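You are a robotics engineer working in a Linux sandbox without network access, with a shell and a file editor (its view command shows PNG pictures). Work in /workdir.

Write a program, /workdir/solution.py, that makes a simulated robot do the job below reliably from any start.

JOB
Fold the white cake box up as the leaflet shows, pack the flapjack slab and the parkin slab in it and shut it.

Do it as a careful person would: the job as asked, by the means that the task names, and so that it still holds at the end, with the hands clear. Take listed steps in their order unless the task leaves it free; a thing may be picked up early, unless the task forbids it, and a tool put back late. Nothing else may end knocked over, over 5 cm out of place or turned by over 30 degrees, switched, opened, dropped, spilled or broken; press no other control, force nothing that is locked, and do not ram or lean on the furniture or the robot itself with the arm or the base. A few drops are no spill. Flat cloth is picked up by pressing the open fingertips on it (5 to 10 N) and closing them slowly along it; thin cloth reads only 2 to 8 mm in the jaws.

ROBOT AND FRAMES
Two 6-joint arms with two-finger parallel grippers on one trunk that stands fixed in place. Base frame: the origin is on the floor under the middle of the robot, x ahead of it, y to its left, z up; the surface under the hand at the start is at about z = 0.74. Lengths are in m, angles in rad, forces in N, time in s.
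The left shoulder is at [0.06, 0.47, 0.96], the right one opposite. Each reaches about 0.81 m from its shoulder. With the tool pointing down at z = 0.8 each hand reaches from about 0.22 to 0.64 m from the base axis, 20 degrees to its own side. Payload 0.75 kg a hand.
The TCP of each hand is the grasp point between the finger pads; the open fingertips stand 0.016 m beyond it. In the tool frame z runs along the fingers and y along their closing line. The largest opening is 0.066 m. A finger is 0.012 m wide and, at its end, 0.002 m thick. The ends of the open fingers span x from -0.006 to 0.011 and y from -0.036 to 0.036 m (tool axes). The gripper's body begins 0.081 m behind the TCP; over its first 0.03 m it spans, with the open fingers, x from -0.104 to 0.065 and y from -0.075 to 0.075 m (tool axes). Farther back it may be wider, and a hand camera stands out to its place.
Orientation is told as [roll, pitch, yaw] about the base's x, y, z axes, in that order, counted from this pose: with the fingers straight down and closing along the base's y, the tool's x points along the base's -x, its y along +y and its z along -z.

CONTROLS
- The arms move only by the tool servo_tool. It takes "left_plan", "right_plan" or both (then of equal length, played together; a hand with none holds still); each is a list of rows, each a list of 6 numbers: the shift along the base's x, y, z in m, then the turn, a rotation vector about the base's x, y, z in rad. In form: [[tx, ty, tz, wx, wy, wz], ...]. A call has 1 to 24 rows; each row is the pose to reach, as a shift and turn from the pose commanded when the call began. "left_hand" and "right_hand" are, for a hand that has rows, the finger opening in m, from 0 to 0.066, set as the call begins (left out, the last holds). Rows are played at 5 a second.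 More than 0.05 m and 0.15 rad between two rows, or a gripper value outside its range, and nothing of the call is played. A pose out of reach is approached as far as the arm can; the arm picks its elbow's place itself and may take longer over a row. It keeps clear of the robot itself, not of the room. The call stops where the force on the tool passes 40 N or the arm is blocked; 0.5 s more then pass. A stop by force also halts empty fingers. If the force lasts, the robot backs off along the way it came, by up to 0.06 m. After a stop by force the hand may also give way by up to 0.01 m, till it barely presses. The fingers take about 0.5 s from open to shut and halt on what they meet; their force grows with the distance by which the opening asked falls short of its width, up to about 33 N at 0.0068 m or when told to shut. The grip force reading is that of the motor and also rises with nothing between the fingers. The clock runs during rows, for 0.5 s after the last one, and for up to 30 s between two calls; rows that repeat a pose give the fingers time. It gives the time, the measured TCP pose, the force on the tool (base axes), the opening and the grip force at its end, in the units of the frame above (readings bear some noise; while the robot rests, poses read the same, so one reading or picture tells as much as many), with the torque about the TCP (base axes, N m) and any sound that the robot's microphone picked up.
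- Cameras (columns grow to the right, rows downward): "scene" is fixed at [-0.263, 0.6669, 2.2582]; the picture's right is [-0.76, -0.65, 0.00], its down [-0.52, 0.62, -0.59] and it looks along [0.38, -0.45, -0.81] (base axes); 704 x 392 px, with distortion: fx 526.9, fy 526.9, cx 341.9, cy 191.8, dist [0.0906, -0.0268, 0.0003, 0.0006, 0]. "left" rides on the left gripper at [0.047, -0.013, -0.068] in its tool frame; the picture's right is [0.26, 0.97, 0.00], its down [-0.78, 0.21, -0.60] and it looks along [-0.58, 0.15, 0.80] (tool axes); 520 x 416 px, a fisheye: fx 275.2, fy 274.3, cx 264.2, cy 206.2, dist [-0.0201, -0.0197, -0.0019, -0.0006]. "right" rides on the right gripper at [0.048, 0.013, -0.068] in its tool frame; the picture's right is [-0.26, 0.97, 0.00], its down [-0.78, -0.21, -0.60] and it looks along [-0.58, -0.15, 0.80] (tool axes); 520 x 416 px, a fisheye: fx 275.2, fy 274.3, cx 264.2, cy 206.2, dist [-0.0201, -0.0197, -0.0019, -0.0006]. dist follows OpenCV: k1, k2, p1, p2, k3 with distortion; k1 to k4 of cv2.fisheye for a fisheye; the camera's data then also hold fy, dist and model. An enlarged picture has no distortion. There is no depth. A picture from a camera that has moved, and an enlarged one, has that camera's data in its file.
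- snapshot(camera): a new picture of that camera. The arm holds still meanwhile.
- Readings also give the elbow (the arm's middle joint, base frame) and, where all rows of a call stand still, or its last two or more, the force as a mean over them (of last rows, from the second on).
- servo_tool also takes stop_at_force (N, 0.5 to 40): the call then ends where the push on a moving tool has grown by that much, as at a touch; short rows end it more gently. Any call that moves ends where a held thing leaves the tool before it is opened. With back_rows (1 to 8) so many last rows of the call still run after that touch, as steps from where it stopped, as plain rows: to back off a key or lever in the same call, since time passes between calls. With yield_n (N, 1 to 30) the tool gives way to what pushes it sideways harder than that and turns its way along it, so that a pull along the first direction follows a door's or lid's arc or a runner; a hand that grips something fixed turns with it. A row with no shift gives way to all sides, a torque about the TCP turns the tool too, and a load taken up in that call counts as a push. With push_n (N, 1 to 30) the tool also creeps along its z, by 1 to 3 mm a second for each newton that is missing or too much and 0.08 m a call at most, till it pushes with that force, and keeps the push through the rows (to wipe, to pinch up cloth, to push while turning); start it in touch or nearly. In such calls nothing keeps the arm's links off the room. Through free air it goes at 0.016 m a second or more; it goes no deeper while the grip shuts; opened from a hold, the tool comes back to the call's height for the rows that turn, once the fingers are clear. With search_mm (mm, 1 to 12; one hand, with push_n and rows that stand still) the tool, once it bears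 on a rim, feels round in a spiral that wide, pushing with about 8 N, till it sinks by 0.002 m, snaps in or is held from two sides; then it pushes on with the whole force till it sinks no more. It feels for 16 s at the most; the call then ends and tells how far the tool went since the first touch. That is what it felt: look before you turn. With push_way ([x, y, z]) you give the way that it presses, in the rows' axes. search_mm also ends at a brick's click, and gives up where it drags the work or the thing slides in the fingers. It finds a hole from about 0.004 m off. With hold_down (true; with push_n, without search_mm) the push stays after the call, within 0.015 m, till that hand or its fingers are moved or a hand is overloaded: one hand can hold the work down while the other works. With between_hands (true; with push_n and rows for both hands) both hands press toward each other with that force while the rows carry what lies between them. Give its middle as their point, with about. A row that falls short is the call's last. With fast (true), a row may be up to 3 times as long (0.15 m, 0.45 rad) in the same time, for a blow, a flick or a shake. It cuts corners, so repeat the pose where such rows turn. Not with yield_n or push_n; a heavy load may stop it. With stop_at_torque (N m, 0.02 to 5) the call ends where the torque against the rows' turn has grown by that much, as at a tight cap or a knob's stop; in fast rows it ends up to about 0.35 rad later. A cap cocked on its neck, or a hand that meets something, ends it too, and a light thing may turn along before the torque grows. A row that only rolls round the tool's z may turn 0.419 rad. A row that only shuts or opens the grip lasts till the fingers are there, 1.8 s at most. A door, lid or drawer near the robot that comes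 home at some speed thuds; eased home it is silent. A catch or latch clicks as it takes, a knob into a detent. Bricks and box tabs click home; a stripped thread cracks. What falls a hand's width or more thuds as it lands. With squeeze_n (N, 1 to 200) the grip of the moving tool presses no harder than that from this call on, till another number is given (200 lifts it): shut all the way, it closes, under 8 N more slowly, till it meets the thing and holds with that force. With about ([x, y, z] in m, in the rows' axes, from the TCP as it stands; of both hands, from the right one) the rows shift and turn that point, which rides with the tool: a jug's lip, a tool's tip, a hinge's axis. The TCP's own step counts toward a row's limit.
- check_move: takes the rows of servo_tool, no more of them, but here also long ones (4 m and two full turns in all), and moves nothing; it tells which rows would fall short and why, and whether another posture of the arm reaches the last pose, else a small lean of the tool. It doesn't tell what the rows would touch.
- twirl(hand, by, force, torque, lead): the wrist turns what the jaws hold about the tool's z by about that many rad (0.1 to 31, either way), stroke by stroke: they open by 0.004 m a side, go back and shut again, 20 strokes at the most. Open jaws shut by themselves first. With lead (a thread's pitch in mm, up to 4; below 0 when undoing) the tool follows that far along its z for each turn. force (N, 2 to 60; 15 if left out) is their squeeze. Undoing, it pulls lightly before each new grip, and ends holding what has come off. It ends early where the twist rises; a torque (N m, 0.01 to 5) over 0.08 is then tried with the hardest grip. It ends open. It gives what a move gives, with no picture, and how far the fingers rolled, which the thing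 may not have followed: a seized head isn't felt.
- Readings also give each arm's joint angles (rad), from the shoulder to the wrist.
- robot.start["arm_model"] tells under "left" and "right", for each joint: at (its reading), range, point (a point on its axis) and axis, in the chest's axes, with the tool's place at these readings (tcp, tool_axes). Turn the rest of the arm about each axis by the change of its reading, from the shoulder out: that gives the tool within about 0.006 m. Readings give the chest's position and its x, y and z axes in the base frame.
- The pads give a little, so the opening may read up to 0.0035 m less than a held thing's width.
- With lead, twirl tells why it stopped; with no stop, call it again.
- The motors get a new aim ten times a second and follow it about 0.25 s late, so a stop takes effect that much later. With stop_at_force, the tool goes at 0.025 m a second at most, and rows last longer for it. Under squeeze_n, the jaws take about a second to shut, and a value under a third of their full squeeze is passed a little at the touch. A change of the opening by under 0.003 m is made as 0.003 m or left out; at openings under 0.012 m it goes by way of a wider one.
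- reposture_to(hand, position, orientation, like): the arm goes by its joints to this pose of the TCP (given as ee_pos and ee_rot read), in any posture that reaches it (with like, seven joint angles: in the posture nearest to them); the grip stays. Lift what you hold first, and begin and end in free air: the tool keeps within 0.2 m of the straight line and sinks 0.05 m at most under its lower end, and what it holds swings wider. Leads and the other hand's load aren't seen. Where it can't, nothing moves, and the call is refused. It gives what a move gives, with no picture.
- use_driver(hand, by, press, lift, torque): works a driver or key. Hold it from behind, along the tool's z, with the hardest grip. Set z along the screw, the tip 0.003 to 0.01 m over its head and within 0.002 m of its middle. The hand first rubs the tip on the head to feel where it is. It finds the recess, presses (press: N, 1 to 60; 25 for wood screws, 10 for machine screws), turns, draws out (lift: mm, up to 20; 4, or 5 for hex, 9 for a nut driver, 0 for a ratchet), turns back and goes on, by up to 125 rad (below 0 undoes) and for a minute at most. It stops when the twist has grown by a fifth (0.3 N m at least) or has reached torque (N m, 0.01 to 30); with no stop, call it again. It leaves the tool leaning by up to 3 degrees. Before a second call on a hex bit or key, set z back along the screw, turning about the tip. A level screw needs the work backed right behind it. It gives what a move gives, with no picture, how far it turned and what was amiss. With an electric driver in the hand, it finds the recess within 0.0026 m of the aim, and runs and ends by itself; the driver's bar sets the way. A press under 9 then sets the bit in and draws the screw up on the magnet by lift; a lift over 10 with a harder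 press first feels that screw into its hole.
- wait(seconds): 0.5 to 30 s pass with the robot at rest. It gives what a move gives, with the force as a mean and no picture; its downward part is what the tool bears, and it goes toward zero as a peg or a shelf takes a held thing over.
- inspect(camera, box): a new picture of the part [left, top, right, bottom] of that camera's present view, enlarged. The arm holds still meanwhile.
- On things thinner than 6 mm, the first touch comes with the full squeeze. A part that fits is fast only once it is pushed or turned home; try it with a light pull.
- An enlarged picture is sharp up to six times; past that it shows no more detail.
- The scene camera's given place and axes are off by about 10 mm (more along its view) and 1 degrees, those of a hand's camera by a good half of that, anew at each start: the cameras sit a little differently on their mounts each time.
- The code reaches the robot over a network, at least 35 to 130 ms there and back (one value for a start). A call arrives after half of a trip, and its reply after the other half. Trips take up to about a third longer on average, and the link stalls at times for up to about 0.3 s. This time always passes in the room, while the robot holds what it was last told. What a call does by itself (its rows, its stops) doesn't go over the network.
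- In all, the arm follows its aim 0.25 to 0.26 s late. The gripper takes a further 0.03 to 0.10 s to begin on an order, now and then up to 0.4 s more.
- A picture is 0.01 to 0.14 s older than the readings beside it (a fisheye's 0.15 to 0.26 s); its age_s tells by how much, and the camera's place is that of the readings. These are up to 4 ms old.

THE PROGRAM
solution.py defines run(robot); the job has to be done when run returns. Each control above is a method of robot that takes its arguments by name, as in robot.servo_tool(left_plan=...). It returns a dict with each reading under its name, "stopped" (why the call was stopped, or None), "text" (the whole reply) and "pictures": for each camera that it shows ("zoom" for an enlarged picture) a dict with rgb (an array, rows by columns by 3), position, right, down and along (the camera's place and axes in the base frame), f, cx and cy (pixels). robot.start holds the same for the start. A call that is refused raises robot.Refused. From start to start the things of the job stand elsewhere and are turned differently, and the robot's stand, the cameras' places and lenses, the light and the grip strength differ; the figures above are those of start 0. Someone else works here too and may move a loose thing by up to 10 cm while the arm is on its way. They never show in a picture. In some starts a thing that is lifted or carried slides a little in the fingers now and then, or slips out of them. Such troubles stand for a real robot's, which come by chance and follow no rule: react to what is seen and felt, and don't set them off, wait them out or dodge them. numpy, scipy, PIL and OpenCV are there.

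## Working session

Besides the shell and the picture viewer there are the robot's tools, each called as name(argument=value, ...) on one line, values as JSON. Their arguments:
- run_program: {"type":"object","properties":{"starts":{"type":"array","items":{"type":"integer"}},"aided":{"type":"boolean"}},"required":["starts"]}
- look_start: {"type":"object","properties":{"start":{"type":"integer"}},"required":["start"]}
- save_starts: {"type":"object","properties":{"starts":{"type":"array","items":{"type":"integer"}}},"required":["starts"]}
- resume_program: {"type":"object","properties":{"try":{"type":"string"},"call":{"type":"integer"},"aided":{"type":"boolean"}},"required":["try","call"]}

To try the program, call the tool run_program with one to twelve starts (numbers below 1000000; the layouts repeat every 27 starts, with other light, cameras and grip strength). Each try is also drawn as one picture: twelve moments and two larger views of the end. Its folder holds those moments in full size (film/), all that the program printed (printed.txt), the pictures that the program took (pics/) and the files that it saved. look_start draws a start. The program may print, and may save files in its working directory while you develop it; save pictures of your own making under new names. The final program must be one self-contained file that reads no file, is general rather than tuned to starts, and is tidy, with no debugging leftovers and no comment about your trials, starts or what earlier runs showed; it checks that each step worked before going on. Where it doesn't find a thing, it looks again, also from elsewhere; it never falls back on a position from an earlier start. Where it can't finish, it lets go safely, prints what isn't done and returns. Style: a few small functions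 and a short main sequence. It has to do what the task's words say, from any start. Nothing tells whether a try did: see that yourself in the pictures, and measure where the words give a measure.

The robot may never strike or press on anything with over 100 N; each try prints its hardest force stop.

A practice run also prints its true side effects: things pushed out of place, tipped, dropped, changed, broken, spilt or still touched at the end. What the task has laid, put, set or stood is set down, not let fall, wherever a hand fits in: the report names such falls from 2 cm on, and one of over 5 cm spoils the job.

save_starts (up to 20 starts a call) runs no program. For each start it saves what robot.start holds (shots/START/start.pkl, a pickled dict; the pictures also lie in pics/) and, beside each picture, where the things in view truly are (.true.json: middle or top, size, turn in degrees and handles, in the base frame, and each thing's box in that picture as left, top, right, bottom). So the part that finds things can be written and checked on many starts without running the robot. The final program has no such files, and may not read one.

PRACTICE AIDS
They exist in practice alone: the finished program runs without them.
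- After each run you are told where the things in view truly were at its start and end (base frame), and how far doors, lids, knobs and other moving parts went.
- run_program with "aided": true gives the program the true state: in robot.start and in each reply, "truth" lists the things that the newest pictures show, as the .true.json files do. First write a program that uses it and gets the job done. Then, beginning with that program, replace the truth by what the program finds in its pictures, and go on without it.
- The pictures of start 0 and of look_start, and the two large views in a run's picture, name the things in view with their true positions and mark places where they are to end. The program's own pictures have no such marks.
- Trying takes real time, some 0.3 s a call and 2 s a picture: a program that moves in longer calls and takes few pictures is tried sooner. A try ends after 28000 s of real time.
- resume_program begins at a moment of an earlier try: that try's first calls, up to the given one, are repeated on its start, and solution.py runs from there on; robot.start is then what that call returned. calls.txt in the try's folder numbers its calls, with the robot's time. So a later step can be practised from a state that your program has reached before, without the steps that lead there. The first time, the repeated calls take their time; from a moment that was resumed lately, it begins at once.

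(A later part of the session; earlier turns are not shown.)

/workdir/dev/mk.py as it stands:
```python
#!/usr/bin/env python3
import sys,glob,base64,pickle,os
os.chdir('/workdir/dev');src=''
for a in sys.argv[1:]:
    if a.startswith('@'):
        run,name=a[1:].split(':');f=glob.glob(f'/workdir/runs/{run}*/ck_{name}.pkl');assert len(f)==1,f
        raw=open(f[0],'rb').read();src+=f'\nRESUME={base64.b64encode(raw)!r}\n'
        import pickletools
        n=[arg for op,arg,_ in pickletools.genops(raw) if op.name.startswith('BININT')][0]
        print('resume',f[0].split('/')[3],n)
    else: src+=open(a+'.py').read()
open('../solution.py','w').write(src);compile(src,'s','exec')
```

resume_program(try="059_start41", call=582, aided=true)

```text
start 41: the program ran to its end; ended at 1223 s after 57 calls; force stops 0; side effects: none; picture: runs/064_start41/film.png
truly, at the start (base frame, m): white cake box middle [0.431, 0.036, 0.741], turned 108.0 degrees; flapjack slab middle [0.528, -0.381, 0.75], turned 112.0 degrees; white cake box inside top [0.429, 0.035, 0.743], turned 108.0 degrees; parkin slab middle [0.44, 0.287, 0.75], turned -109.0 degrees; white cake box left back ear middle [0.369, -0.096, 0.741], turned to 0.0 degrees (shut 90.0, open 0.0); white cake box left lid wing middle [0.272, -0.118, 0.741], turned to 0.0 degrees (shut 90.0, open 0.0); white cake box left side middle [0.465, -0.064, 0.741], turned to -0.0 degrees (shut 90.0, open 0.0); white cake box right back ear middle [0.303, 0.104, 0.741], turned to 0.0 degrees (shut 90.0, open 0.0); white cake box right side middle [0.398, 0.136, 0.741], turned to 0.0 degrees (shut 90.0, open 0.0); white cake box back wall middle [0.335, 0.004, 0.741], turned to -0.0 degrees (shut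 90.0, open 0.0); white cake box lid middle [0.245, -0.026, 0.741], turned to 0.0 degrees (shut 90.0, open 0.0); white cake box right lid wing middle [0.212, 0.063, 0.741], turned to 0.0 degrees (shut 90.0, open 0.0); white cake box right front ear middle [0.495, 0.168, 0.741], turned to -0.0 degrees (shut 90.0, open 0.0); white cake box left front ear middle [0.562, -0.032, 0.741], turned to -0.0 degrees (shut 90.0, open 0.0); white cake box lid flap middle [0.159, -0.055, 0.741], turned to 0.0 degrees (shut 90.0, open 0.0); white cake box front wall middle [0.527, 0.068, 0.741], turned to -0.0 degrees (shut 90.0, open 0.0)
truly, at the end (base frame, m): white cake box wall top middle [0.347, 0.092, 0.79], turned to 89.8 degrees (shut 90.0, open 0.0); white cake box front wall middle [0.347, 0.096, 0.766], turned to 89.4 degrees (shut 90.0, open 0.0); white cake box inner wall middle [0.347, 0.089, 0.766], turned to 89.3 degrees (shut 90.0, open 0.0); white cake box lid flap middle [0.347, 0.084, 0.769], turned to 86.9 degrees (shut 90.0, open 0.0); white cake box back wall middle [0.347, -0.059, 0.766], turned to 87.6 degrees (shut 90.0, open 0.0); white cake box lid middle [0.347, 0.012, 0.789], turned to 92.8 degrees (shut 90.0, open 0.0); white cake box right lid wing middle [0.272, 0.015, 0.771], turned to 94.7 degrees (shut 90.0, open 0.0); white cake box right side middle [0.266, 0.019, 0.766], turned to 89.7 degrees (shut 90.0, open 0.0); white cake box left side middle [0.429, 0.019, 0.766], turned to 89.7 degrees (shut 90.0, open 0.0)
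truly, parts that move: white cake box left back ear turns from 90 (shut) to 0 (open) degrees: 0 at the start, 0 to 94.4 on the way, 91.2 at the end; white cake box left lid wing turns from 90 (shut) to 0 (open) degrees: 0 at the start, 0 to 100.4 on the way, 100.1 at the end; white cake box left side turns from 90 (shut) to 0 (open) degrees: -0 at the start, -0 to 89.7 on the way, 89.7 at the end; white cake box right back ear turns from 90 (shut) to 0 (open) degrees: 0 at the start, 0 to 94.4 on the way, 91.3 at the end; white cake box right side turns from 90 (shut) to 0 (open) degrees: 0 at the start, 0 to 89.7 on the way, 89.7 at the end; white cake box back wall turns from 90 (shut) to 0 (open) degrees: -0 at the start, -0 to 90.7 on the way, 87.6 at the end; white cake box lid turns from 90 (shut) to 0 (open) degrees: 0 at the start, -0.2 to 92.8 on the way, 92.8 at the end; white cake box right lid wing turns from 90 (shut) to 0 (open) degrees: 0 at the start, 0 to 94.8 on the way, 94.7 at the end
```

```bash
cd /workdir/f; cut -c1-170 ../runs/064_start41/log.txt; tail -n +9 ../runs/064_start41/detail.txt | cut -c1-170|head -24
```

```text
584  look [347. -13.   0.] 0.86 err [-1.5 -0.4  0.4] FBE=92/94 flap=76/72 NBE=92/92
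584 == 13 shutting the lid t=0 min=0
639  look [349. -20.  -0.] 0.96 err [ 0.6 -2.  -0.3] FBE=92/91 back=89/88 lid=92/93 flap=76/87
639 DONE t=1223 real=121
615 tuck_flap 1419 l[-0. 54. 59.] F[-2.  5.  5.] w60 r[ -4. -50.  89.] F[-0. -3.  2.] w0 [348. -16.   0.] flap=124
617 tuck_flap 1419 l[-1. 51. 51.] F[-3.  7.  4.] w60 r[ -5. -57.  55.] F[-1. -3.  2.] w0 [348. -16.   0.] lid=75 flap=121
619 tuck_flap 1420 l[-1. 50. 48.] F[-2.  7. 10.] w60 [348. -16.   0.] lid=80 flap=129
621 tuck_flap 1422 l[-1. 52. 45.] F[ 3. -0.  3.] w60 r[ -4. -68.  60.] F[ 3.  3. -4.] w0 [348. -16.   0.] back=88 lid=86 flap=92
623 tuck_flap 1423 r[ -4. -68.  60.] F[ 2.  3. -4.] w0 [348. -16.   0.]
625 tuck_flap 1423 r[  -5. -101.  101.] F[ 2.  1. -4.] w0 [348. -16.   0.]
627 shut_lid 1441 l[-2. 52. 38.] F[-4.  4. 16.] w60 [348. -16.   0.] FBE=92 lid=93 flap=88 NBE=92
630 shut_lid 1443 l[-1. 53. 37.] F[1. 1. 1.] w66 [348. -18.   0.] back=90
632 shut_lid 1443 l[ -4.  69. 103.] F[-1.  0. -3.] w66 [348. -18.   0.] back=88
```

```bash
cd /workdir/f; ls -la; wc -l *.py; cat mk.py; grep -n "EASE" *.py
```

```text
total 156
drwxr-xr-x  2 agent agent  4096 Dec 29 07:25 .
drwxr-xr-x 11 agent agent  4096 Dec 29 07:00 ..
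-rw-r--r--  1 agent agent 16245 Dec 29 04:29 a_core.py
-rw-r--r--  1 agent agent  3063 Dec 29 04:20 b_box.py
-rwxr-xr-x  1 agent agent   593 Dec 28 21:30 c.py
-rw-r--r--  1 agent agent 15763 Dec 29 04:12 c_see.py
-rw-r--r--  1 agent agent  7355 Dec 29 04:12 d_moves.py
-rw-r--r--  1 agent agent  3812 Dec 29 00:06 dry.py
-rw-r--r--  1 agent agent 25167 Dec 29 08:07 e_steps.py
-rw-r--r--  1 agent agent   279 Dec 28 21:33 ed.py
-rw-r--r--  1 agent agent  3832 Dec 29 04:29 g_main.py
-rwxr-xr-x  1 agent agent   187 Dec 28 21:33 lg.sh
-rw-r--r--  1 agent agent  1096 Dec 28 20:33 lib.py
-rwxr-xr-x  1 agent agent   755 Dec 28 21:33 mk.py
-rw-r--r--  1 agent agent  1784 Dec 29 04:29 reg.py
-rw-r--r--  1 agent agent  2303 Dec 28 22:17 replay.py
-rw-r--r--  1 agent agent  1437 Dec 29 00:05 scan.py
-rw-r--r--  1 agent agent   864 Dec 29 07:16 slabreach.py
-rw-r--r--  1 agent agent   548 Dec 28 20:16 t0.py
-rw-r--r--  1 agent agent   968 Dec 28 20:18 t1.py
-rw-r--r--  1 agent agent  2371 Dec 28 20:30 t2.py
-rw-r--r--  1 agent agent  1170 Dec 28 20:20 t3.py
-rw-r--r--  1 agent agent   964 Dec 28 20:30 t4.py
-rw-r--r--  1 agent agent  8292 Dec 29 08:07 z_dev.py
  391 a_core.py
   57 b_box.py
   11 c.py
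  297 c_see.py
  193 d_moves.py
   70 dry.py
  506 e_steps.py
    4 ed.py
   81 g_main.py
   16 lib.py
   12 mk.py
   29 reg.py
   34 replay.py
   29 scan.py
   14 slabreach.py
    8 t0.py
   16 t1.py
   28 t2.py
   13 t3.py
   11 t4.py
  112 z_dev.py
 1932 total
#!/usr/bin/env python3
# mk.py [final] [@RUN:START:K] [stop=K] [extra files]
import sys,glob,base64,pickle,os,zlib
os.chdir('/workdir/f');src=''.join(open(m+'.py').read() for m in ('a_core','b_box','c_see','d_moves','e_steps','g_main'))
if 'final' not in sys.argv: src+=open('z_dev.py').read()
for a in sys.argv[1:]:
    if a.startswith('@'):
        run,s,k=a[1:].split(':');f=glob.glob(f'/workdir/runs/{run}_start{s}/ck_{k}.pkl')[0];raw=open(f,'rb').read()
        src+=f'\nRESUME={base64.b64encode(zlib.compress(raw))!r}\n';print('resume',f.split('/')[3],pickle.loads(raw)['n'])
    elif '=' in a: k,v=a.split('=');src+=f'\n{k.upper()}={v}\n'
    elif a!='final': src+=open(a+'.py').read()
open('../solution.py','w').write(src);compile(src,'s','exec')
e_steps.py:484:    rig.move_both({BACK: [backing(box, 83, EASE)], FRONT: [(backed(tucking(box, 78, 112, 0)[0], 12), FREE)]}, step=3, hold=2)
```

```bash
cd /workdir/f; cat e_steps.py
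```

```text
# ---------------------------------------------------------------- moving the box

SLIDE_LEAD = vec(1.07, 1.07, 1.2)  # the card trails the fingers


def slide(rig, box, spot):
    """Both hands press on the flat blank and slide it to a spot."""
    nearest = max(280, rig.edge + 20)
    stages = [box.at(*(box.spot + (spot - box.spot) * SLIDE_LEAD * t)) for t in np.linspace(0, 1, 7)]

    def path(hand, point):
        return [touching(put(stage.pose, (*point, CARD)), lean(SIGN[hand] * 90, 35)) for stage in stages]

    def margin(paths):
        front, back = (np.array(paths[hand])[:, :3] for hand in (FRONT, BACK))
        reach = [np.linalg.norm(T[:, :, 3] - HAND * T[:, :, 2] - SHOULDER[hand], axis=1) for hand, T in ((FRONT, front), (BACK, back))]
        return min(575 - np.max(reach), min(front[:, 0, 3].min(), back[:, 0, 3].min()) - nearest, nearest + 265 - front[:, 0, 3].max(),
                   (back - front)[:, 1, 3].min() - 100, np.linalg.norm((back - front)[:, :, 3], axis=1).min() - 150)

    options = [[path(hand, (x, y)) for x in (-40, 0, 40) for y in ys] for hand, ys in ((FRONT, (-105, -45, 10)), (BACK, (60, 100, 150, 200)))]
    paths = max(({FRONT: front, BACK: back} for front in options[0] for back in options[1]), key=margin)
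    for hand, path in paths.items():
        come(rig, hand, [raised(path[0], 8), path[-1]], SHUT, back=0, up=60, watch=box, within=4)
    rig.move_both({hand: [path[0], (path[0], down(12))] for hand, path in paths.items()}, step=4)
    ways = {hand: [unit(B[:3, 3] - A[:3, 3]) * 5 + down(12) for A, B in zip(path, path[1:])] for hand, path in paths.items()}
    rig.move_both({hand: [(path[0], ways[hand][0]), *zip(path[1:], ways[hand])] for hand, path in paths.items()}, step=8, hold=2)
    rig.move_both({hand: [(path[-1], FREE), raised(path[-1], 50)] for hand, path in paths.items()}, step=12)
    return box.at(*spot)


def front_grip(box, slant=0):
    return box.place("base") @ tool_at((0, -73.2, 22), lean(0, slant))


def take_front(rig, box, goal, slant=0):
    """The front hand pinches the front wall and takes the box to goal, rocking it on its back crease if need be."""
    path = [front_grip(box.folded({"base": angle}), slant) for angle in np.linspace(box.angles["base"], goal.angles["base"], 4)]
    path.append(front_grip(goal, slant))
    come(rig, FRONT, path, 40, back=45, up=15, watch=box)
    pinch(rig, FRONT)
    rig.move(FRONT, *path[1:], step=9, hold=2)


def rocked(box, on_lid):
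    """The box with its bent back crease lying on its lid, or on its base."""
    bend = box.angles["base"] + box.angles["back wall"]
    return box.folded({"base": bend * on_lid, "back wall": bend * (not on_lid)})


def carry_box(rig, box, spot, on_lid):
    goal = rocked(box, on_lid).at(*spot)
    take_front(rig, box, goal, 18)
    leave(rig, FRONT, 40, 45, 15)
    return goal


# ---------------------------------------------------------------- folding the sides, wings and flap

class Edge:
    """Stops for an open hand whose outer fingertip works at the free edge of a flat panel."""
    OPENING = 44

    def __init__(self, box, name, along, roll, rock, slant, tilt):
        _, way, self.crease, outline = PANELS[name]
        self.pose, self.out, self.length = box.pose, vec(*way, 0), (outline @ way).max() - self.crease
        self.along, self.roll, self.rock, self.slant, self.tilt = along, roll, rock, slant, tilt

    def stop(self, reach, height, inward, upward, slant, tilt=10, yaw=0, corner=0):
        out, side = self.out, np.cross((0, 0, 1), self.out)
        R = lean(np.degrees(np.arctan2(out[1], out[0])), 0, self.roll)
        R = rz(np.radians(yaw)) @ turn(side * np.radians(tilt)) @ turn(out * np.radians(slant)) @ R
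        tip = vec(3.4 + 4.9 * corner * np.sign(R[:, 0] @ side), self.OPENING / 2 * np.sign(R[:, 1] @ out), 15)
        T = self.pose @ tool_at(out * (self.crease + reach) + np.abs(side) * self.along + (0, 0, height), R, tip)
        return T, self.pose[:3, :3] @ (vec(0, 0, upward) - out * inward)

    def beside(self, height, upward=0):
        return self.stop(self.length + 8, height, 0, upward, 0, 10, 12 * self.rock, self.rock)

    def catching(self, force):
        """One corner of the tip lifts the edge a little by friction, and the other corner swings in under it."""
        s = self.rock
        return [self.stop(self.length, height, inward, upward, s * slant, 10, s * yaw, s) for height, inward, upward, slant, yaw in
                ((0, 4, -2, 0, 12), (0, force, -2, 0, 12), (5, force, 1, 20, 12), (5, force, 2, 20, -3))]

    def pushing(self, degrees, force=5, away=0):
        a, L, t = np.radians(degrees), self.length, np.clip((degrees - 45) / 45, 0, 1)
        slant, tilt = 20 * self.rock * (1 - t) + self.slant * t, np.interp(degrees, (0, 30), (10, self.tilt))
        if degrees < 50:
            inward = np.interp(degrees, (15, 45), (18, 9)) * force / 5
            return self.stop(L * np.cos(a) + away, L * np.sin(a) - 4, inward, 0.6 * force, slant, tilt, -3 * self.rock, -self.rock)
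        reach, height = 0.75 * L * np.cos(a) + 1.5 * np.sin(a), 1.5 + 0.75 * L * np.sin(a) - 1.5 * np.cos(a)
        return self.stop(reach + away, height, force * np.sin(a), force * np.cos(a), slant, tilt, 0, -np.sign(slant))


# For each panel: where the front hand presses, how the back hand meets the edge, and how far it bends the crease.
EDGE_FOLDS = {
    "far side": ((-15, -50), (26, -90, -1, -33, 28), 147),
    "near side": ((10, -48), (6, -90, 1, 22, 18), 147),
    "far wing": ((-22, 168), (232, -90, -1, -35, 9), 160),
    "near wing": ((32, 168), (222, -90, 1, 17, 25), 160),
    "flap": ((0, 150), (-2, 90, 1, 5, 30), 118),
}
HOLD = 25


def fold_edge(rig, box, name):
    """One hand holds the card down; the other turns a panel up by its edge and overbends it, so that it stays upright."""
    def lift(*stops, **options):
        """Gives how far the finger has gone on beyond its aim."""
        against = [(holding, down(hold) - 0.6 * vec(*push) * (1, 1, 0)) for _, push in stops]
        rig.move_both({BACK: stops, FRONT: against}, **options)
        return -arm.lag() @ box.pose[:3, :3] @ edge.out

    def catch(force):
        """Feel for the table, then lift the edge; tells whether the finger has kept it."""
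        lift(edge.beside(7), edge.beside(0, -5), step=4, hold=2)
        edge.pose = raised(edge.pose, np.clip(arm.lag()[2], -4, 4))
        stops = edge.catching(force) + [edge.pushing(a) for a in (15, 30, 45)]
        beyond = max(lift(stop, step=3) for stop in stops[:2])
        if all(lift(stop, step=3) < max(beyond, 0) + 15 for stop in stops[2:]):
            return True
        lift((raised(arm.tool(arm.aim), 12), FREE), edge.beside(20), step=8, hold=2)
        return False

    point, manner, top = EDGE_FOLDS[name]
    edge, arm, angle = Edge(box, name, *manner), rig.arms[BACK], box.angles[name]
    start = [edge.beside(7), *edge.catching(0)] if angle < 20 else [edge.pushing(min(angle - 8, 70), 0, away=8)]
    holding = press(rig, FRONT, box, *point, lean(90, 35), HOLD)
    come(rig, BACK, start + [edge.pushing(a) for a in (45, 90, top)], edge.OPENING, back=0, up=60, within=2)
    hold, push = HOLD - np.clip(np.linalg.norm(rig.arms[FRONT].force) - 28, 0, 6), 7
    if angle < 20 and not any(catch(force) for force in (18, 21, 24)):
        raise Failed(f"the finger slips off the edge of the {name}")
    for degrees in (60, 78, 96, (96 + top) / 2, top, top):
        lift(edge.pushing(degrees, push), step=5, hold=1)
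        push = np.clip(push - 0.3 * arm.lag() @ unit(arm.push), 4, 12)
    rig.call("wait", seconds=5)
    lift(edge.pushing(115, 0), edge.pushing(85, 0), edge.stop(26, 0.7 * edge.length + 6, 0, 0, edge.slant, edge.tilt), step=8)
    leave(rig, BACK, edge.OPENING, 40, 50)
    park(rig, BACK)
    leave(rig, FRONT, SHUT, 30, 60)
    return box


# ---------------------------------------------------------------- folding the ears, the front wall and the back wall

TIPPING = (352, -90, 1, 70)


def side_grip(box, side):
    s = PANELS[side][1][0]
    return box.place(side) @ tool_at((99 * s, 15, CARD / 2), lean(-90 - 58 * s, 90, 90 * s))


def steady(rig, box, side):
    """The back hand takes a side, slides the box to where its front is worked on and presses it down there."""
    goal = box.at(*site(rig, 375, 10, 0, 103)).folded({side: 90})
    there = side_grip(goal, side)
    come(rig, BACK, [side_grip(box, side), there], 40, back=50, up=30, watch=box, within=2)
    pinch(rig, BACK)
    rig.move(BACK, there, there, there, (there, down(12)), step=12, hold=2)
    return goal


def sweep_ear(rig, hand, box, name, R, top):
    """Shut fingers sweep an ear round by its top edge, past the square so that it stays there."""
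    side, (x, y), stops = PANELS[name][0], np.sign(PANELS[name][3][0]), []
    for angle in np.linspace(min(box.angles[name], 30) - 20, top, 8):
        frame = box.folded({name: angle, side: np.interp(angle, (-20, 40), (box.angles[side] - 8, 87))}).place(name)
        point = put(frame, (x * 128, y * 103, -10.5))
        stops.append((tool_at(point, box.pose[:3, :3] @ R, vec(2.4, 0, 1)), frame[:3, 2] * np.clip(angle / 40, 0, 3)))
    come(rig, hand, stops, SHUT, back=0, up=50, within=2)
    rig.move(hand, *stops[1:], step=8)
    rig.call("wait", seconds=6)
    rig.move(hand, stops[5], (stops[4][0], FREE), raised(stops[4][0], 50), step=10)


def sweep_ears(rig, hand, box, headings, tilt, top):
    """Fold those of the ears that are not yet folded, while the other hand holds the box."""
    box = glance(rig, hand, box)
    for name, heading in headings.items():
        if box.angles[name] < 60:
            sweep_ear(rig, hand, box, name, lean(heading, tilt), top)
    park(rig, hand)
    return box


def fold_front_ear(rig, box, name, heading):
    box = sweep_ears(rig, FRONT, steady(rig, box, PANELS[name][0]), {name: heading}, 25, 135)
    leave(rig, BACK, 40, 55, 50)
    return box


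def fold_back_ears(rig, box):
    """These ears must stay fully square, or their lower edges jam against the back wall when it is folded."""
    goal = box.at(*site(rig, *TIPPING))
    take_front(rig, box, goal)
    rig.move(FRONT, (front_grip(goal), down(12)))
    box = sweep_ears(rig, BACK, goal, {"far back ear": -70, "near back ear": -110}, 30, 153)
    leave(rig, FRONT, 40, 45, 30)
    return box


def rolling(box, wall, roll, tilt, opening, force):
    """A stop with the inner fingertip on the inner part of the front wall."""
    frame = box.folded({"front wall": wall, "wall top": roll, "inner wall": roll}).place("inner wall")
    R = box.place("base")[:3, :3] @ rx(np.radians(tilt)) @ DOWN
    return tool_at(put(frame, (0, -164, 0)), R, TIP + (0, opening / 2 + 1, 0)), frame[:3, 2] * force


def astride(box, opening, height, tilt=0, y=-78):
    """Tool pose with the fingers on both sides of the front wall and the outer one's tip at y."""
    return box.pose @ tool_at((0, y, height), rx(np.radians(tilt)) @ DOWN, TIP - (0, opening / 2, 0))


def scoop_front_wall(rig, box, held):
    """The back hand lifts the front of the flat blank; the front hand gets under it and stands the wall up."""
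    there, under = side_grip(held, "near side"), raised(rolling(box, 0, 0, 48, 0, 0)[0], 8)
    rig.move(BACK, (there, FREE), side_grip(held.folded({"base": 9}), "near side"))
    come(rig, FRONT, [pose(p=(0, -35, 0)) @ under, rolling(box, 90, 90, 0, 8, 0)], SHUT, back=15, up=60)
    rig.move(FRONT, under, rolling(box.folded({"base": 9}), 20, 4, 48, 0, 1), step=8)
    rig.move_both({BACK: [there, (there, down(14))],
                   FRONT: [rolling(box, 38, 9, 44, 0, 2), rolling(box, 45, 11, 42, 0, 3)]})
    rig.move(FRONT, rolling(box, 55, 14, 38, 44, 3), grip=44, step=9, hold=1)
    rig.move(FRONT, *[rolling(box, wall, roll, tilt, 44, force) for wall, roll, tilt, force in
                      ((75, 19, 30, 4), (90, 25, 24, 5), (91, 35, 18, 6), (91, 45, 12, 6), (90, 55, 5, 6))], step=5)


def right_front_wall(rig, box):
    """Stand up a front wall that has sprung half open."""
    path = [astride(box, 44, 30, 45, -150), astride(box, 44, 36, 30, -80), astride(box, 44, 34, 5, -82)]
    come(rig, FRONT, path, 44, back=15, up=60)
    rig.move(FRONT, *[(T, box.pose[:3, :3] @ (0, 3, -force)) for T, force in zip(path[1:], (0, 5))], step=6)


def pinch_front_wall(rig, box):
    """Roll the inner part down, then pinch and rock till it lies flat against the outer part."""
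    arm = rig.arms[FRONT]
    rig.move(FRONT, rolling(box, 90, 65, 0, 35, 6), grip=35, squeeze_n=HARD, step=5)
    opening, height = 28, 15
    for _ in range(ATTEMPTS):
        rig.move(FRONT, (astride(box, opening, height), down(2)), grip=opening, step=5)
        rig.move(FRONT, (astride(box, opening - 8, 10), FREE), grip=SHUT, step=5, hold=3)
        for tilt in (6, 12, 18, 0):
            rig.move(FRONT, astride(box, arm.opening, 10, tilt), step=5, hold=2)
        if arm.opening < 10:
            break
        opening, height = arm.opening + 6, 8
    leave(rig, FRONT, 30, 55, 30)


def fold_front_wall(rig, box):
    held = steady(rig, box, "near side")
    box = glance(rig, FRONT, held)
    if box.angles["front wall"] < 35:
        scoop_front_wall(rig, box, held)
    else:
        right_front_wall(rig, box)
    pinch_front_wall(rig, box)
    seat_tabs(rig, box)
    park(rig, FRONT)
    leave(rig, BACK, 40, 55, 50)
    return box


def seat_tabs(rig, box, watch=None):
    """Press on the front wall's top till both of its tabs have clicked home in their slots."""
    places = [box.pose @ tool_at((x, -72, 51), lean(90, 0)) for x in (0, 40, -40)]
    come(rig, FRONT, [raised(places[0], 10)], SHUT, back=0, up=50, watch=watch)
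    for T in places:
        rig.move(FRONT, raised(T, 10), T, (T, down(20)), step=4, hold=3)
        rig.move(FRONT, (T, FREE), raised(T, 30), step=10)
        if rig.clicks >= 2:
            break
    return box


def fold_back_wall(rig, box):
    """Hold the back wall flat and tip the tray up against it; the box then lies on its lid, with the crease bent."""
    def tipping(degrees, force, away=0):
        frame = box.folded({"base": degrees}).place("base")
        return tool_at(put(frame, (0, -78.5 - away, 27)), box.pose[:3, :3] @ lean(90, 45, 90)), frame[:3, :3] @ (0, force, force / 10)

    press(rig, BACK, box, 0, 113, turn(np.radians([-36, 3, 0])) @ lean(120, 0), 22)
    stops = [tipping(0, 0, 10)] + [tipping(angle, 11) for angle in np.linspace(0, 90, 10)]
    come(rig, FRONT, stops, SHUT, back=15, up=60)
    rig.move(FRONT, stops[1], hold=3)
    rig.move(FRONT, *stops[2:], step=7)
    rig.call("wait", seconds=5)
    rig.move(FRONT, *[tipping(angle, 3) for angle in (75, 60, 50)], tipping(45, 0, 12), step=8)
    leave(rig, FRONT, SHUT, 20, 30)
    park(rig, FRONT)
    leave(rig, BACK, SHUT, 30, 60)
    return box


# ---------------------------------------------------------------- the slabs

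SLAB_LOOKS = [(300, 350, 1000, 0, 0, 0), (450, 350, 1000, 0, 0, 0), (300, 130, 1020, 0, 0, 0), (430, 130, 1020, 0, 0, 0),
              (230, 470, 1000, 20, 0, 0), (450, 500, 1000, 0, 0, 0)]
SLOTS = {BACK: -32, FRONT: 30.5}
ROUTES = {BACK: [(0, 330, 182), (0, 130, 182), (0, 0, 66)], FRONT: [(0, -170, 66), (0, 0, 66)]}  # over the lid, over the front wall


def sight_slabs(rig, names):
    """Where these slabs lie, from as many stations as it takes."""
    spots = {}
    for station in SLAB_LOOKS:
        for hand in HANDS:
            if len(spots) < len(names):
                view = tour(rig, hand, [station])[0]
                seen = {name: find_slab(view, name, (150, 720), (-620, 620), 4) for name in names if name not in spots}
                spots.update({name: spot for name, (score, spot) in seen.items() if score > 0.62})
    if len(spots) < len(names):
        raise Failed("a slab cannot be found")
    return spots


def slab_grips(arm, spot, goal, leans):
    """The best pair of tool poses to take a slab at spot and to have it at the pose goal, if any is in reach.
    leans are the turns of the hand, about the goal's x and y, that may be used."""
    def room(pair):
        return min(joint_room(arm.joints(T)) for T in (*pair, raised(pair[0], 110)))

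    def merit(pair):
        q, p = map(arm.joints, pair)
        stretch = max(np.linalg.norm(put(T, (0, 0, -HAND)) - SHOULDER[arm.hand]) for T in pair)
        return min(room(pair), 0.3) * 5 - 0.1 * np.abs(q - p).sum() - max(stretch - 545, 0) / 40 - 4 * pair[0][2, 2]

    places = [goal @ tool_at((0, 0, 8), turn(np.radians([*leaning, 0])) @ lean(heading, 0)) for leaning in leans for heading in (0, 180)]
    pairs = [(on_table(*(spot + (0, 0, flip))) @ inv(goal) @ T, T) for T in places for flip in (0, 180)]
    return max((pair for pair in pairs if room(pair) > 0.04), key=merit, default=None)


def draw_in(rig, hand, spot):
    """Hook the shut fingers behind a slab and draw it toward the shoulder."""
    out = unit(vec(*(spot[:2] - SHOULDER[hand][:2]), 0))
    heading = np.degrees(np.arctan2(out[1], out[0]))
    beyond = SLAB[1] / 2 / max(abs(np.sin(np.radians(spot[2] - heading))), 0.42) + 20
    hook = tool_at(vec(*spot[:2], TABLE + 11) + out * beyond, lean(heading + 15, 43))  # a little askew, or the wrist would come straight
    drawn = pose(p=-out * 80) @ hook
    come(rig, hand, [hook, drawn], SHUT, back=0, up=50, within=2)
    rig.move(hand, drawn, hold=2)
    rig.move(hand, pose(p=out * 8) @ raised(drawn, 10), raised(drawn, 70), step=10)


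def take_slab(rig, hand, name, spot, grip):
    """Take a slab, looking at it again on the way down; gives the pose in which it was taken."""
    for above in (110, 30):
        rig.reach(hand, raised(grip, above), step=15, within=2)
        score, seen = find_slab(rig.picture(hand), name, *[(c - 60, c + 60) for c in spot[:2]], 1.5)
        seen[2] = spot[2] + (seen[2] - spot[2] + 90) % 180 - 90
        if score < 0.6 or np.abs(seen - spot).max() > (40 if above > 50 else 10):
            raise Failed(f"the {name} has been moved")
        grip, spot = on_table(*seen) @ inv(on_table(*spot)) @ grip, seen
    rig.reach(hand, raised(grip, 25), grip, step=8)
    if not 44 < shut(rig, hand, 4) < 54:
        raise Failed(f"the fingers have missed the {name}")
    return grip


def move_slab(rig, hand, name, spot, goal, leans, route):
    """Carry a slab to the pose goal by a route of offsets from it, and set it down; if that fails, put it back."""
    arm = rig.arms[hand]
    pair = slab_grips(arm, spot, goal, leans)
    if not pair:
        draw_in(rig, hand, spot)
        raise Failed(f"the {name} is out of reach")
    grip, place = pair
    stops = [pose(p=offset) @ place for offset in route]
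    hover(rig, hand, [raised(grip, 110), grip, *stops], OPEN)
    grip = take_slab(rig, hand, name, spot, grip)
    lifted = raised(grip, min(route[0][2], 70))
    try:
        rig.move(hand, raised(grip, 10), step=8)
        rig.move(hand, lifted, *stops, step=20, hold=2)
        rig.reach(hand, stops[-1])
        rig.reach(hand, raised(place, 10), step=10)
        rig.move(hand, place, step=3, hold=2)
    except Failed:
        if arm.opening > 44:
            passed = np.argmin([np.linalg.norm((T - arm.tool())[:2, 3]) for T in [lifted] + stops])
            rig.move(hand, raised(arm.tool(), 20), *stops[:passed][::-1], lifted, grip, step=12, hold=2)
        raise
    leave(rig, hand, 56, 50, 30)
    park(rig, hand)


def side_of(spot):
    return BACK if spot[1] > 0 else FRONT


def clear_slabs(rig, box):
    """Put the slabs at the table's ends, out of the way of the folding."""
    leans = [(a, b) for a in (-7, 0, 7) for b in (-20, 0, 20)]
    for _ in range(2 * TRIES):
        spots = {name: spot for name, spot in sight_slabs(rig, BANDS).items() if abs(spot[1]) < 435 + 35 * abs(np.sin(np.radians(spot[2])))}
        if not spots:
            return box
        try:
            for name, spot in spots.items():
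                move_slab(rig, side_of(spot), name, spot, on_table(450, np.sign(spot[1]) * 455, 0), leans, [(0, 0, 10)])
        except Failed:
            let_go(rig)
    raise Failed("the slabs cannot be moved")


def is_packed(box, spot):
    corners = put(inv(box.pose) @ on_table(*spot), [SLAB * (a, b, 0) / 2 for a in (-1, 1) for b in (-1, 1)])
    return (np.abs(corners[:, :2]) < (83, 75)).all()


def pack_slabs(rig, box):
    for name, spot in sight_slabs(rig, BANDS).items():
        if not is_packed(box, spot):
            hand = side_of(spot)
            goal = box.pose @ pose(rz(np.pi / 2), (SLOTS[hand], 6, CARD))
            move_slab(rig, hand, name, spot, goal, [(0, -6 * SIGN[hand])], ROUTES[hand])
    if not all(is_packed(box, spot) for spot in sight_slabs(rig, BANDS).values()):
        raise Failed("a slab is not in the box")
    return box


# ---------------------------------------------------------------- shutting the lid

# The back wall's and the lid's angles, the push, where along the lid the upper fingertip is, and the fingers' tilt.
LID_PATH = [(52, 0, 2, 248, 45), (68, 0, 2, 248, 45), (80, 0, 2, 240, 45), (90, 0, 2, 225, 45),
            (90, 15, 2, 205, 42), (90, 30, 3, 188, 38), (90, 45, 3, 176, 34), (90, 58, 3, 170, 32)]
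# A lid that has sprung open again is pushed at its foot first, or its wings would land on the back ears.
SPRUNG_PATH = [(50, 48, 1, 137, 35), (70, 45, 4, 137, 35), (90, 45, 5, 137, 33), (90, 58, 3, 170, 32)]
LID_OPENING = 60


def closing(box, wall, lid, force, y, tilt, away=0):
    """A stop with the back hand's upper finger on the lid's outside, or under its end while it leans far back."""
    frame, R = box.folded({"back wall": wall, "lid": lid}).place("lid"), box.pose[:3, :3] @ lean(-90, tilt, 90)
    upper = vec(0, np.sign(R[2, 1]), 0)
    point = put(frame, (0, y, -away)) if wall + lid > 69 else put(frame, (0, 269, -away)) + 20 * unit(R[:, 2] - 0.42 * R @ upper)
    return tool_at(point, R, TIP + upper * (LID_OPENING / 2 + 1)), frame[:3, 2] * force


def backing(box, lid, force, support=0):
    """Like closing, with the lower finger behind the back wall to take the push on the flap."""
    T, push = closing(box, 90, lid, force, 180, np.interp(lid, (62, 70, 77, 90), (35.5, 29.5, 25.5, 21)))
    return T, push - box.pose[:3, 1] * support


def tucking(box, lid, flap, force):
    frame = box.folded({"back wall": 90, "lid": lid, "flap": flap}).place("flap")
    return touching(put(frame, (0, 293, 0)), box.pose[:3, :3] @ lean(90, 55, 90), frame[:3, 2]), frame[:3, 2] * force


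def raise_lid(rig, box):
    """The back hand brings the lid over while the front hand steadies the box."""
    wall, lid = box.angles["back wall"], box.angles["lid"]
    path = SPRUNG_PATH if box.lid_angle() > 75 else [(wall, lid, 1, 248, 45)] + [stage for stage in LID_PATH if stage[0] > wall]
    resting = touching(put(box.pose, (0, -69, 51)), box.pose[:3, :3] @ lean(90, 55, 90))
    waiting = backed(resting, 58)
    come(rig, FRONT, [raised(resting, 8), waiting, tucking(box, 62, -10, 0)], SHUT, back=0, up=40, watch=box)
    rig.move(FRONT, resting, (resting, down(10)), step=4)
    come(rig, BACK, [closing(box, *path[0], away=10), backing(box, 90, 0)], LID_OPENING, back=50, up=10)
    rig.move(BACK, *[closing(box, *stage) for stage in path], step=8)
    rig.move(BACK, backing(box, 60, 2.5, 2), step=4, hold=2)
    rig.move(FRONT, (resting, FREE), waiting, raised(waiting, 70), step=12)


def tuck_flap(rig, box):
    """The front hand bends the flap back under the lid; both hands lower it inside the front wall."""
    def tuck(*stages):
        rig.move_both({BACK: [backing(box, lid, 2.5 + force / 3, force) for lid, _, force in stages],
                       FRONT: [tucking(box, *stage) for stage in stages]}, step=4, hold=2)

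    rig.reach(FRONT, tucking(box, 62, -10, 0)[0], step=10)
    rig.move(FRONT, tucking(box, 62, 20, 0), tucking(box, 62, 45, 0))
    tuck((62, 68, 0), (62, 85, 3), (62, 100, 5.5), (62, 112, 7))
    force = 7
    for lids in ((62,), (64,), (70, 75, 78)):
        shortfall = (rig.arms[BACK].lag() - rig.arms[FRONT].lag()) @ box.pose[:3, 1]
        force = np.clip(force + 0.3 * shortfall, 5, 12)
        tuck(*[(lid, 112, force) for lid in lids])
    rig.move(BACK, backing(box, 83, 9, force), step=3, hold=2)
    # The lid is eased while the flap springs out against the wall, or the flap's edge would come down on the slabs.
    rig.move_both({BACK: [backing(box, 83, EASE)], FRONT: [(backed(tucking(box, 78, 112, 0)[0], 12), FREE)]}, step=3, hold=2)
    leave(rig, FRONT, SHUT, 40, 20)


def press_lid(rig, box):
    """Press home from above a lid whose flap is already inside the front wall."""
    T = box.pose @ tool_at((0, -45, 49), lean(90, 0))
    come(rig, FRONT, [raised(T, 45)], SHUT, back=0, up=50, watch=box)
    rig.move(FRONT, T, (T, down(8)), step=4, hold=4)
    rig.call("wait", seconds=5)
    rig.move(FRONT, (T, FREE), raised(T, 50), step=10)
    return box


def shut_lid(rig, box):
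    if box.lid_angle() > 155:
        return press_lid(rig, box)
    raise_lid(rig, box)
    tuck_flap(rig, box)
    rig.move(BACK, backing(box, 93, 15), step=3, hold=4)
    rig.call("wait", seconds=5)
    leave(rig, BACK, OPEN, 40, 30)
    return box
```

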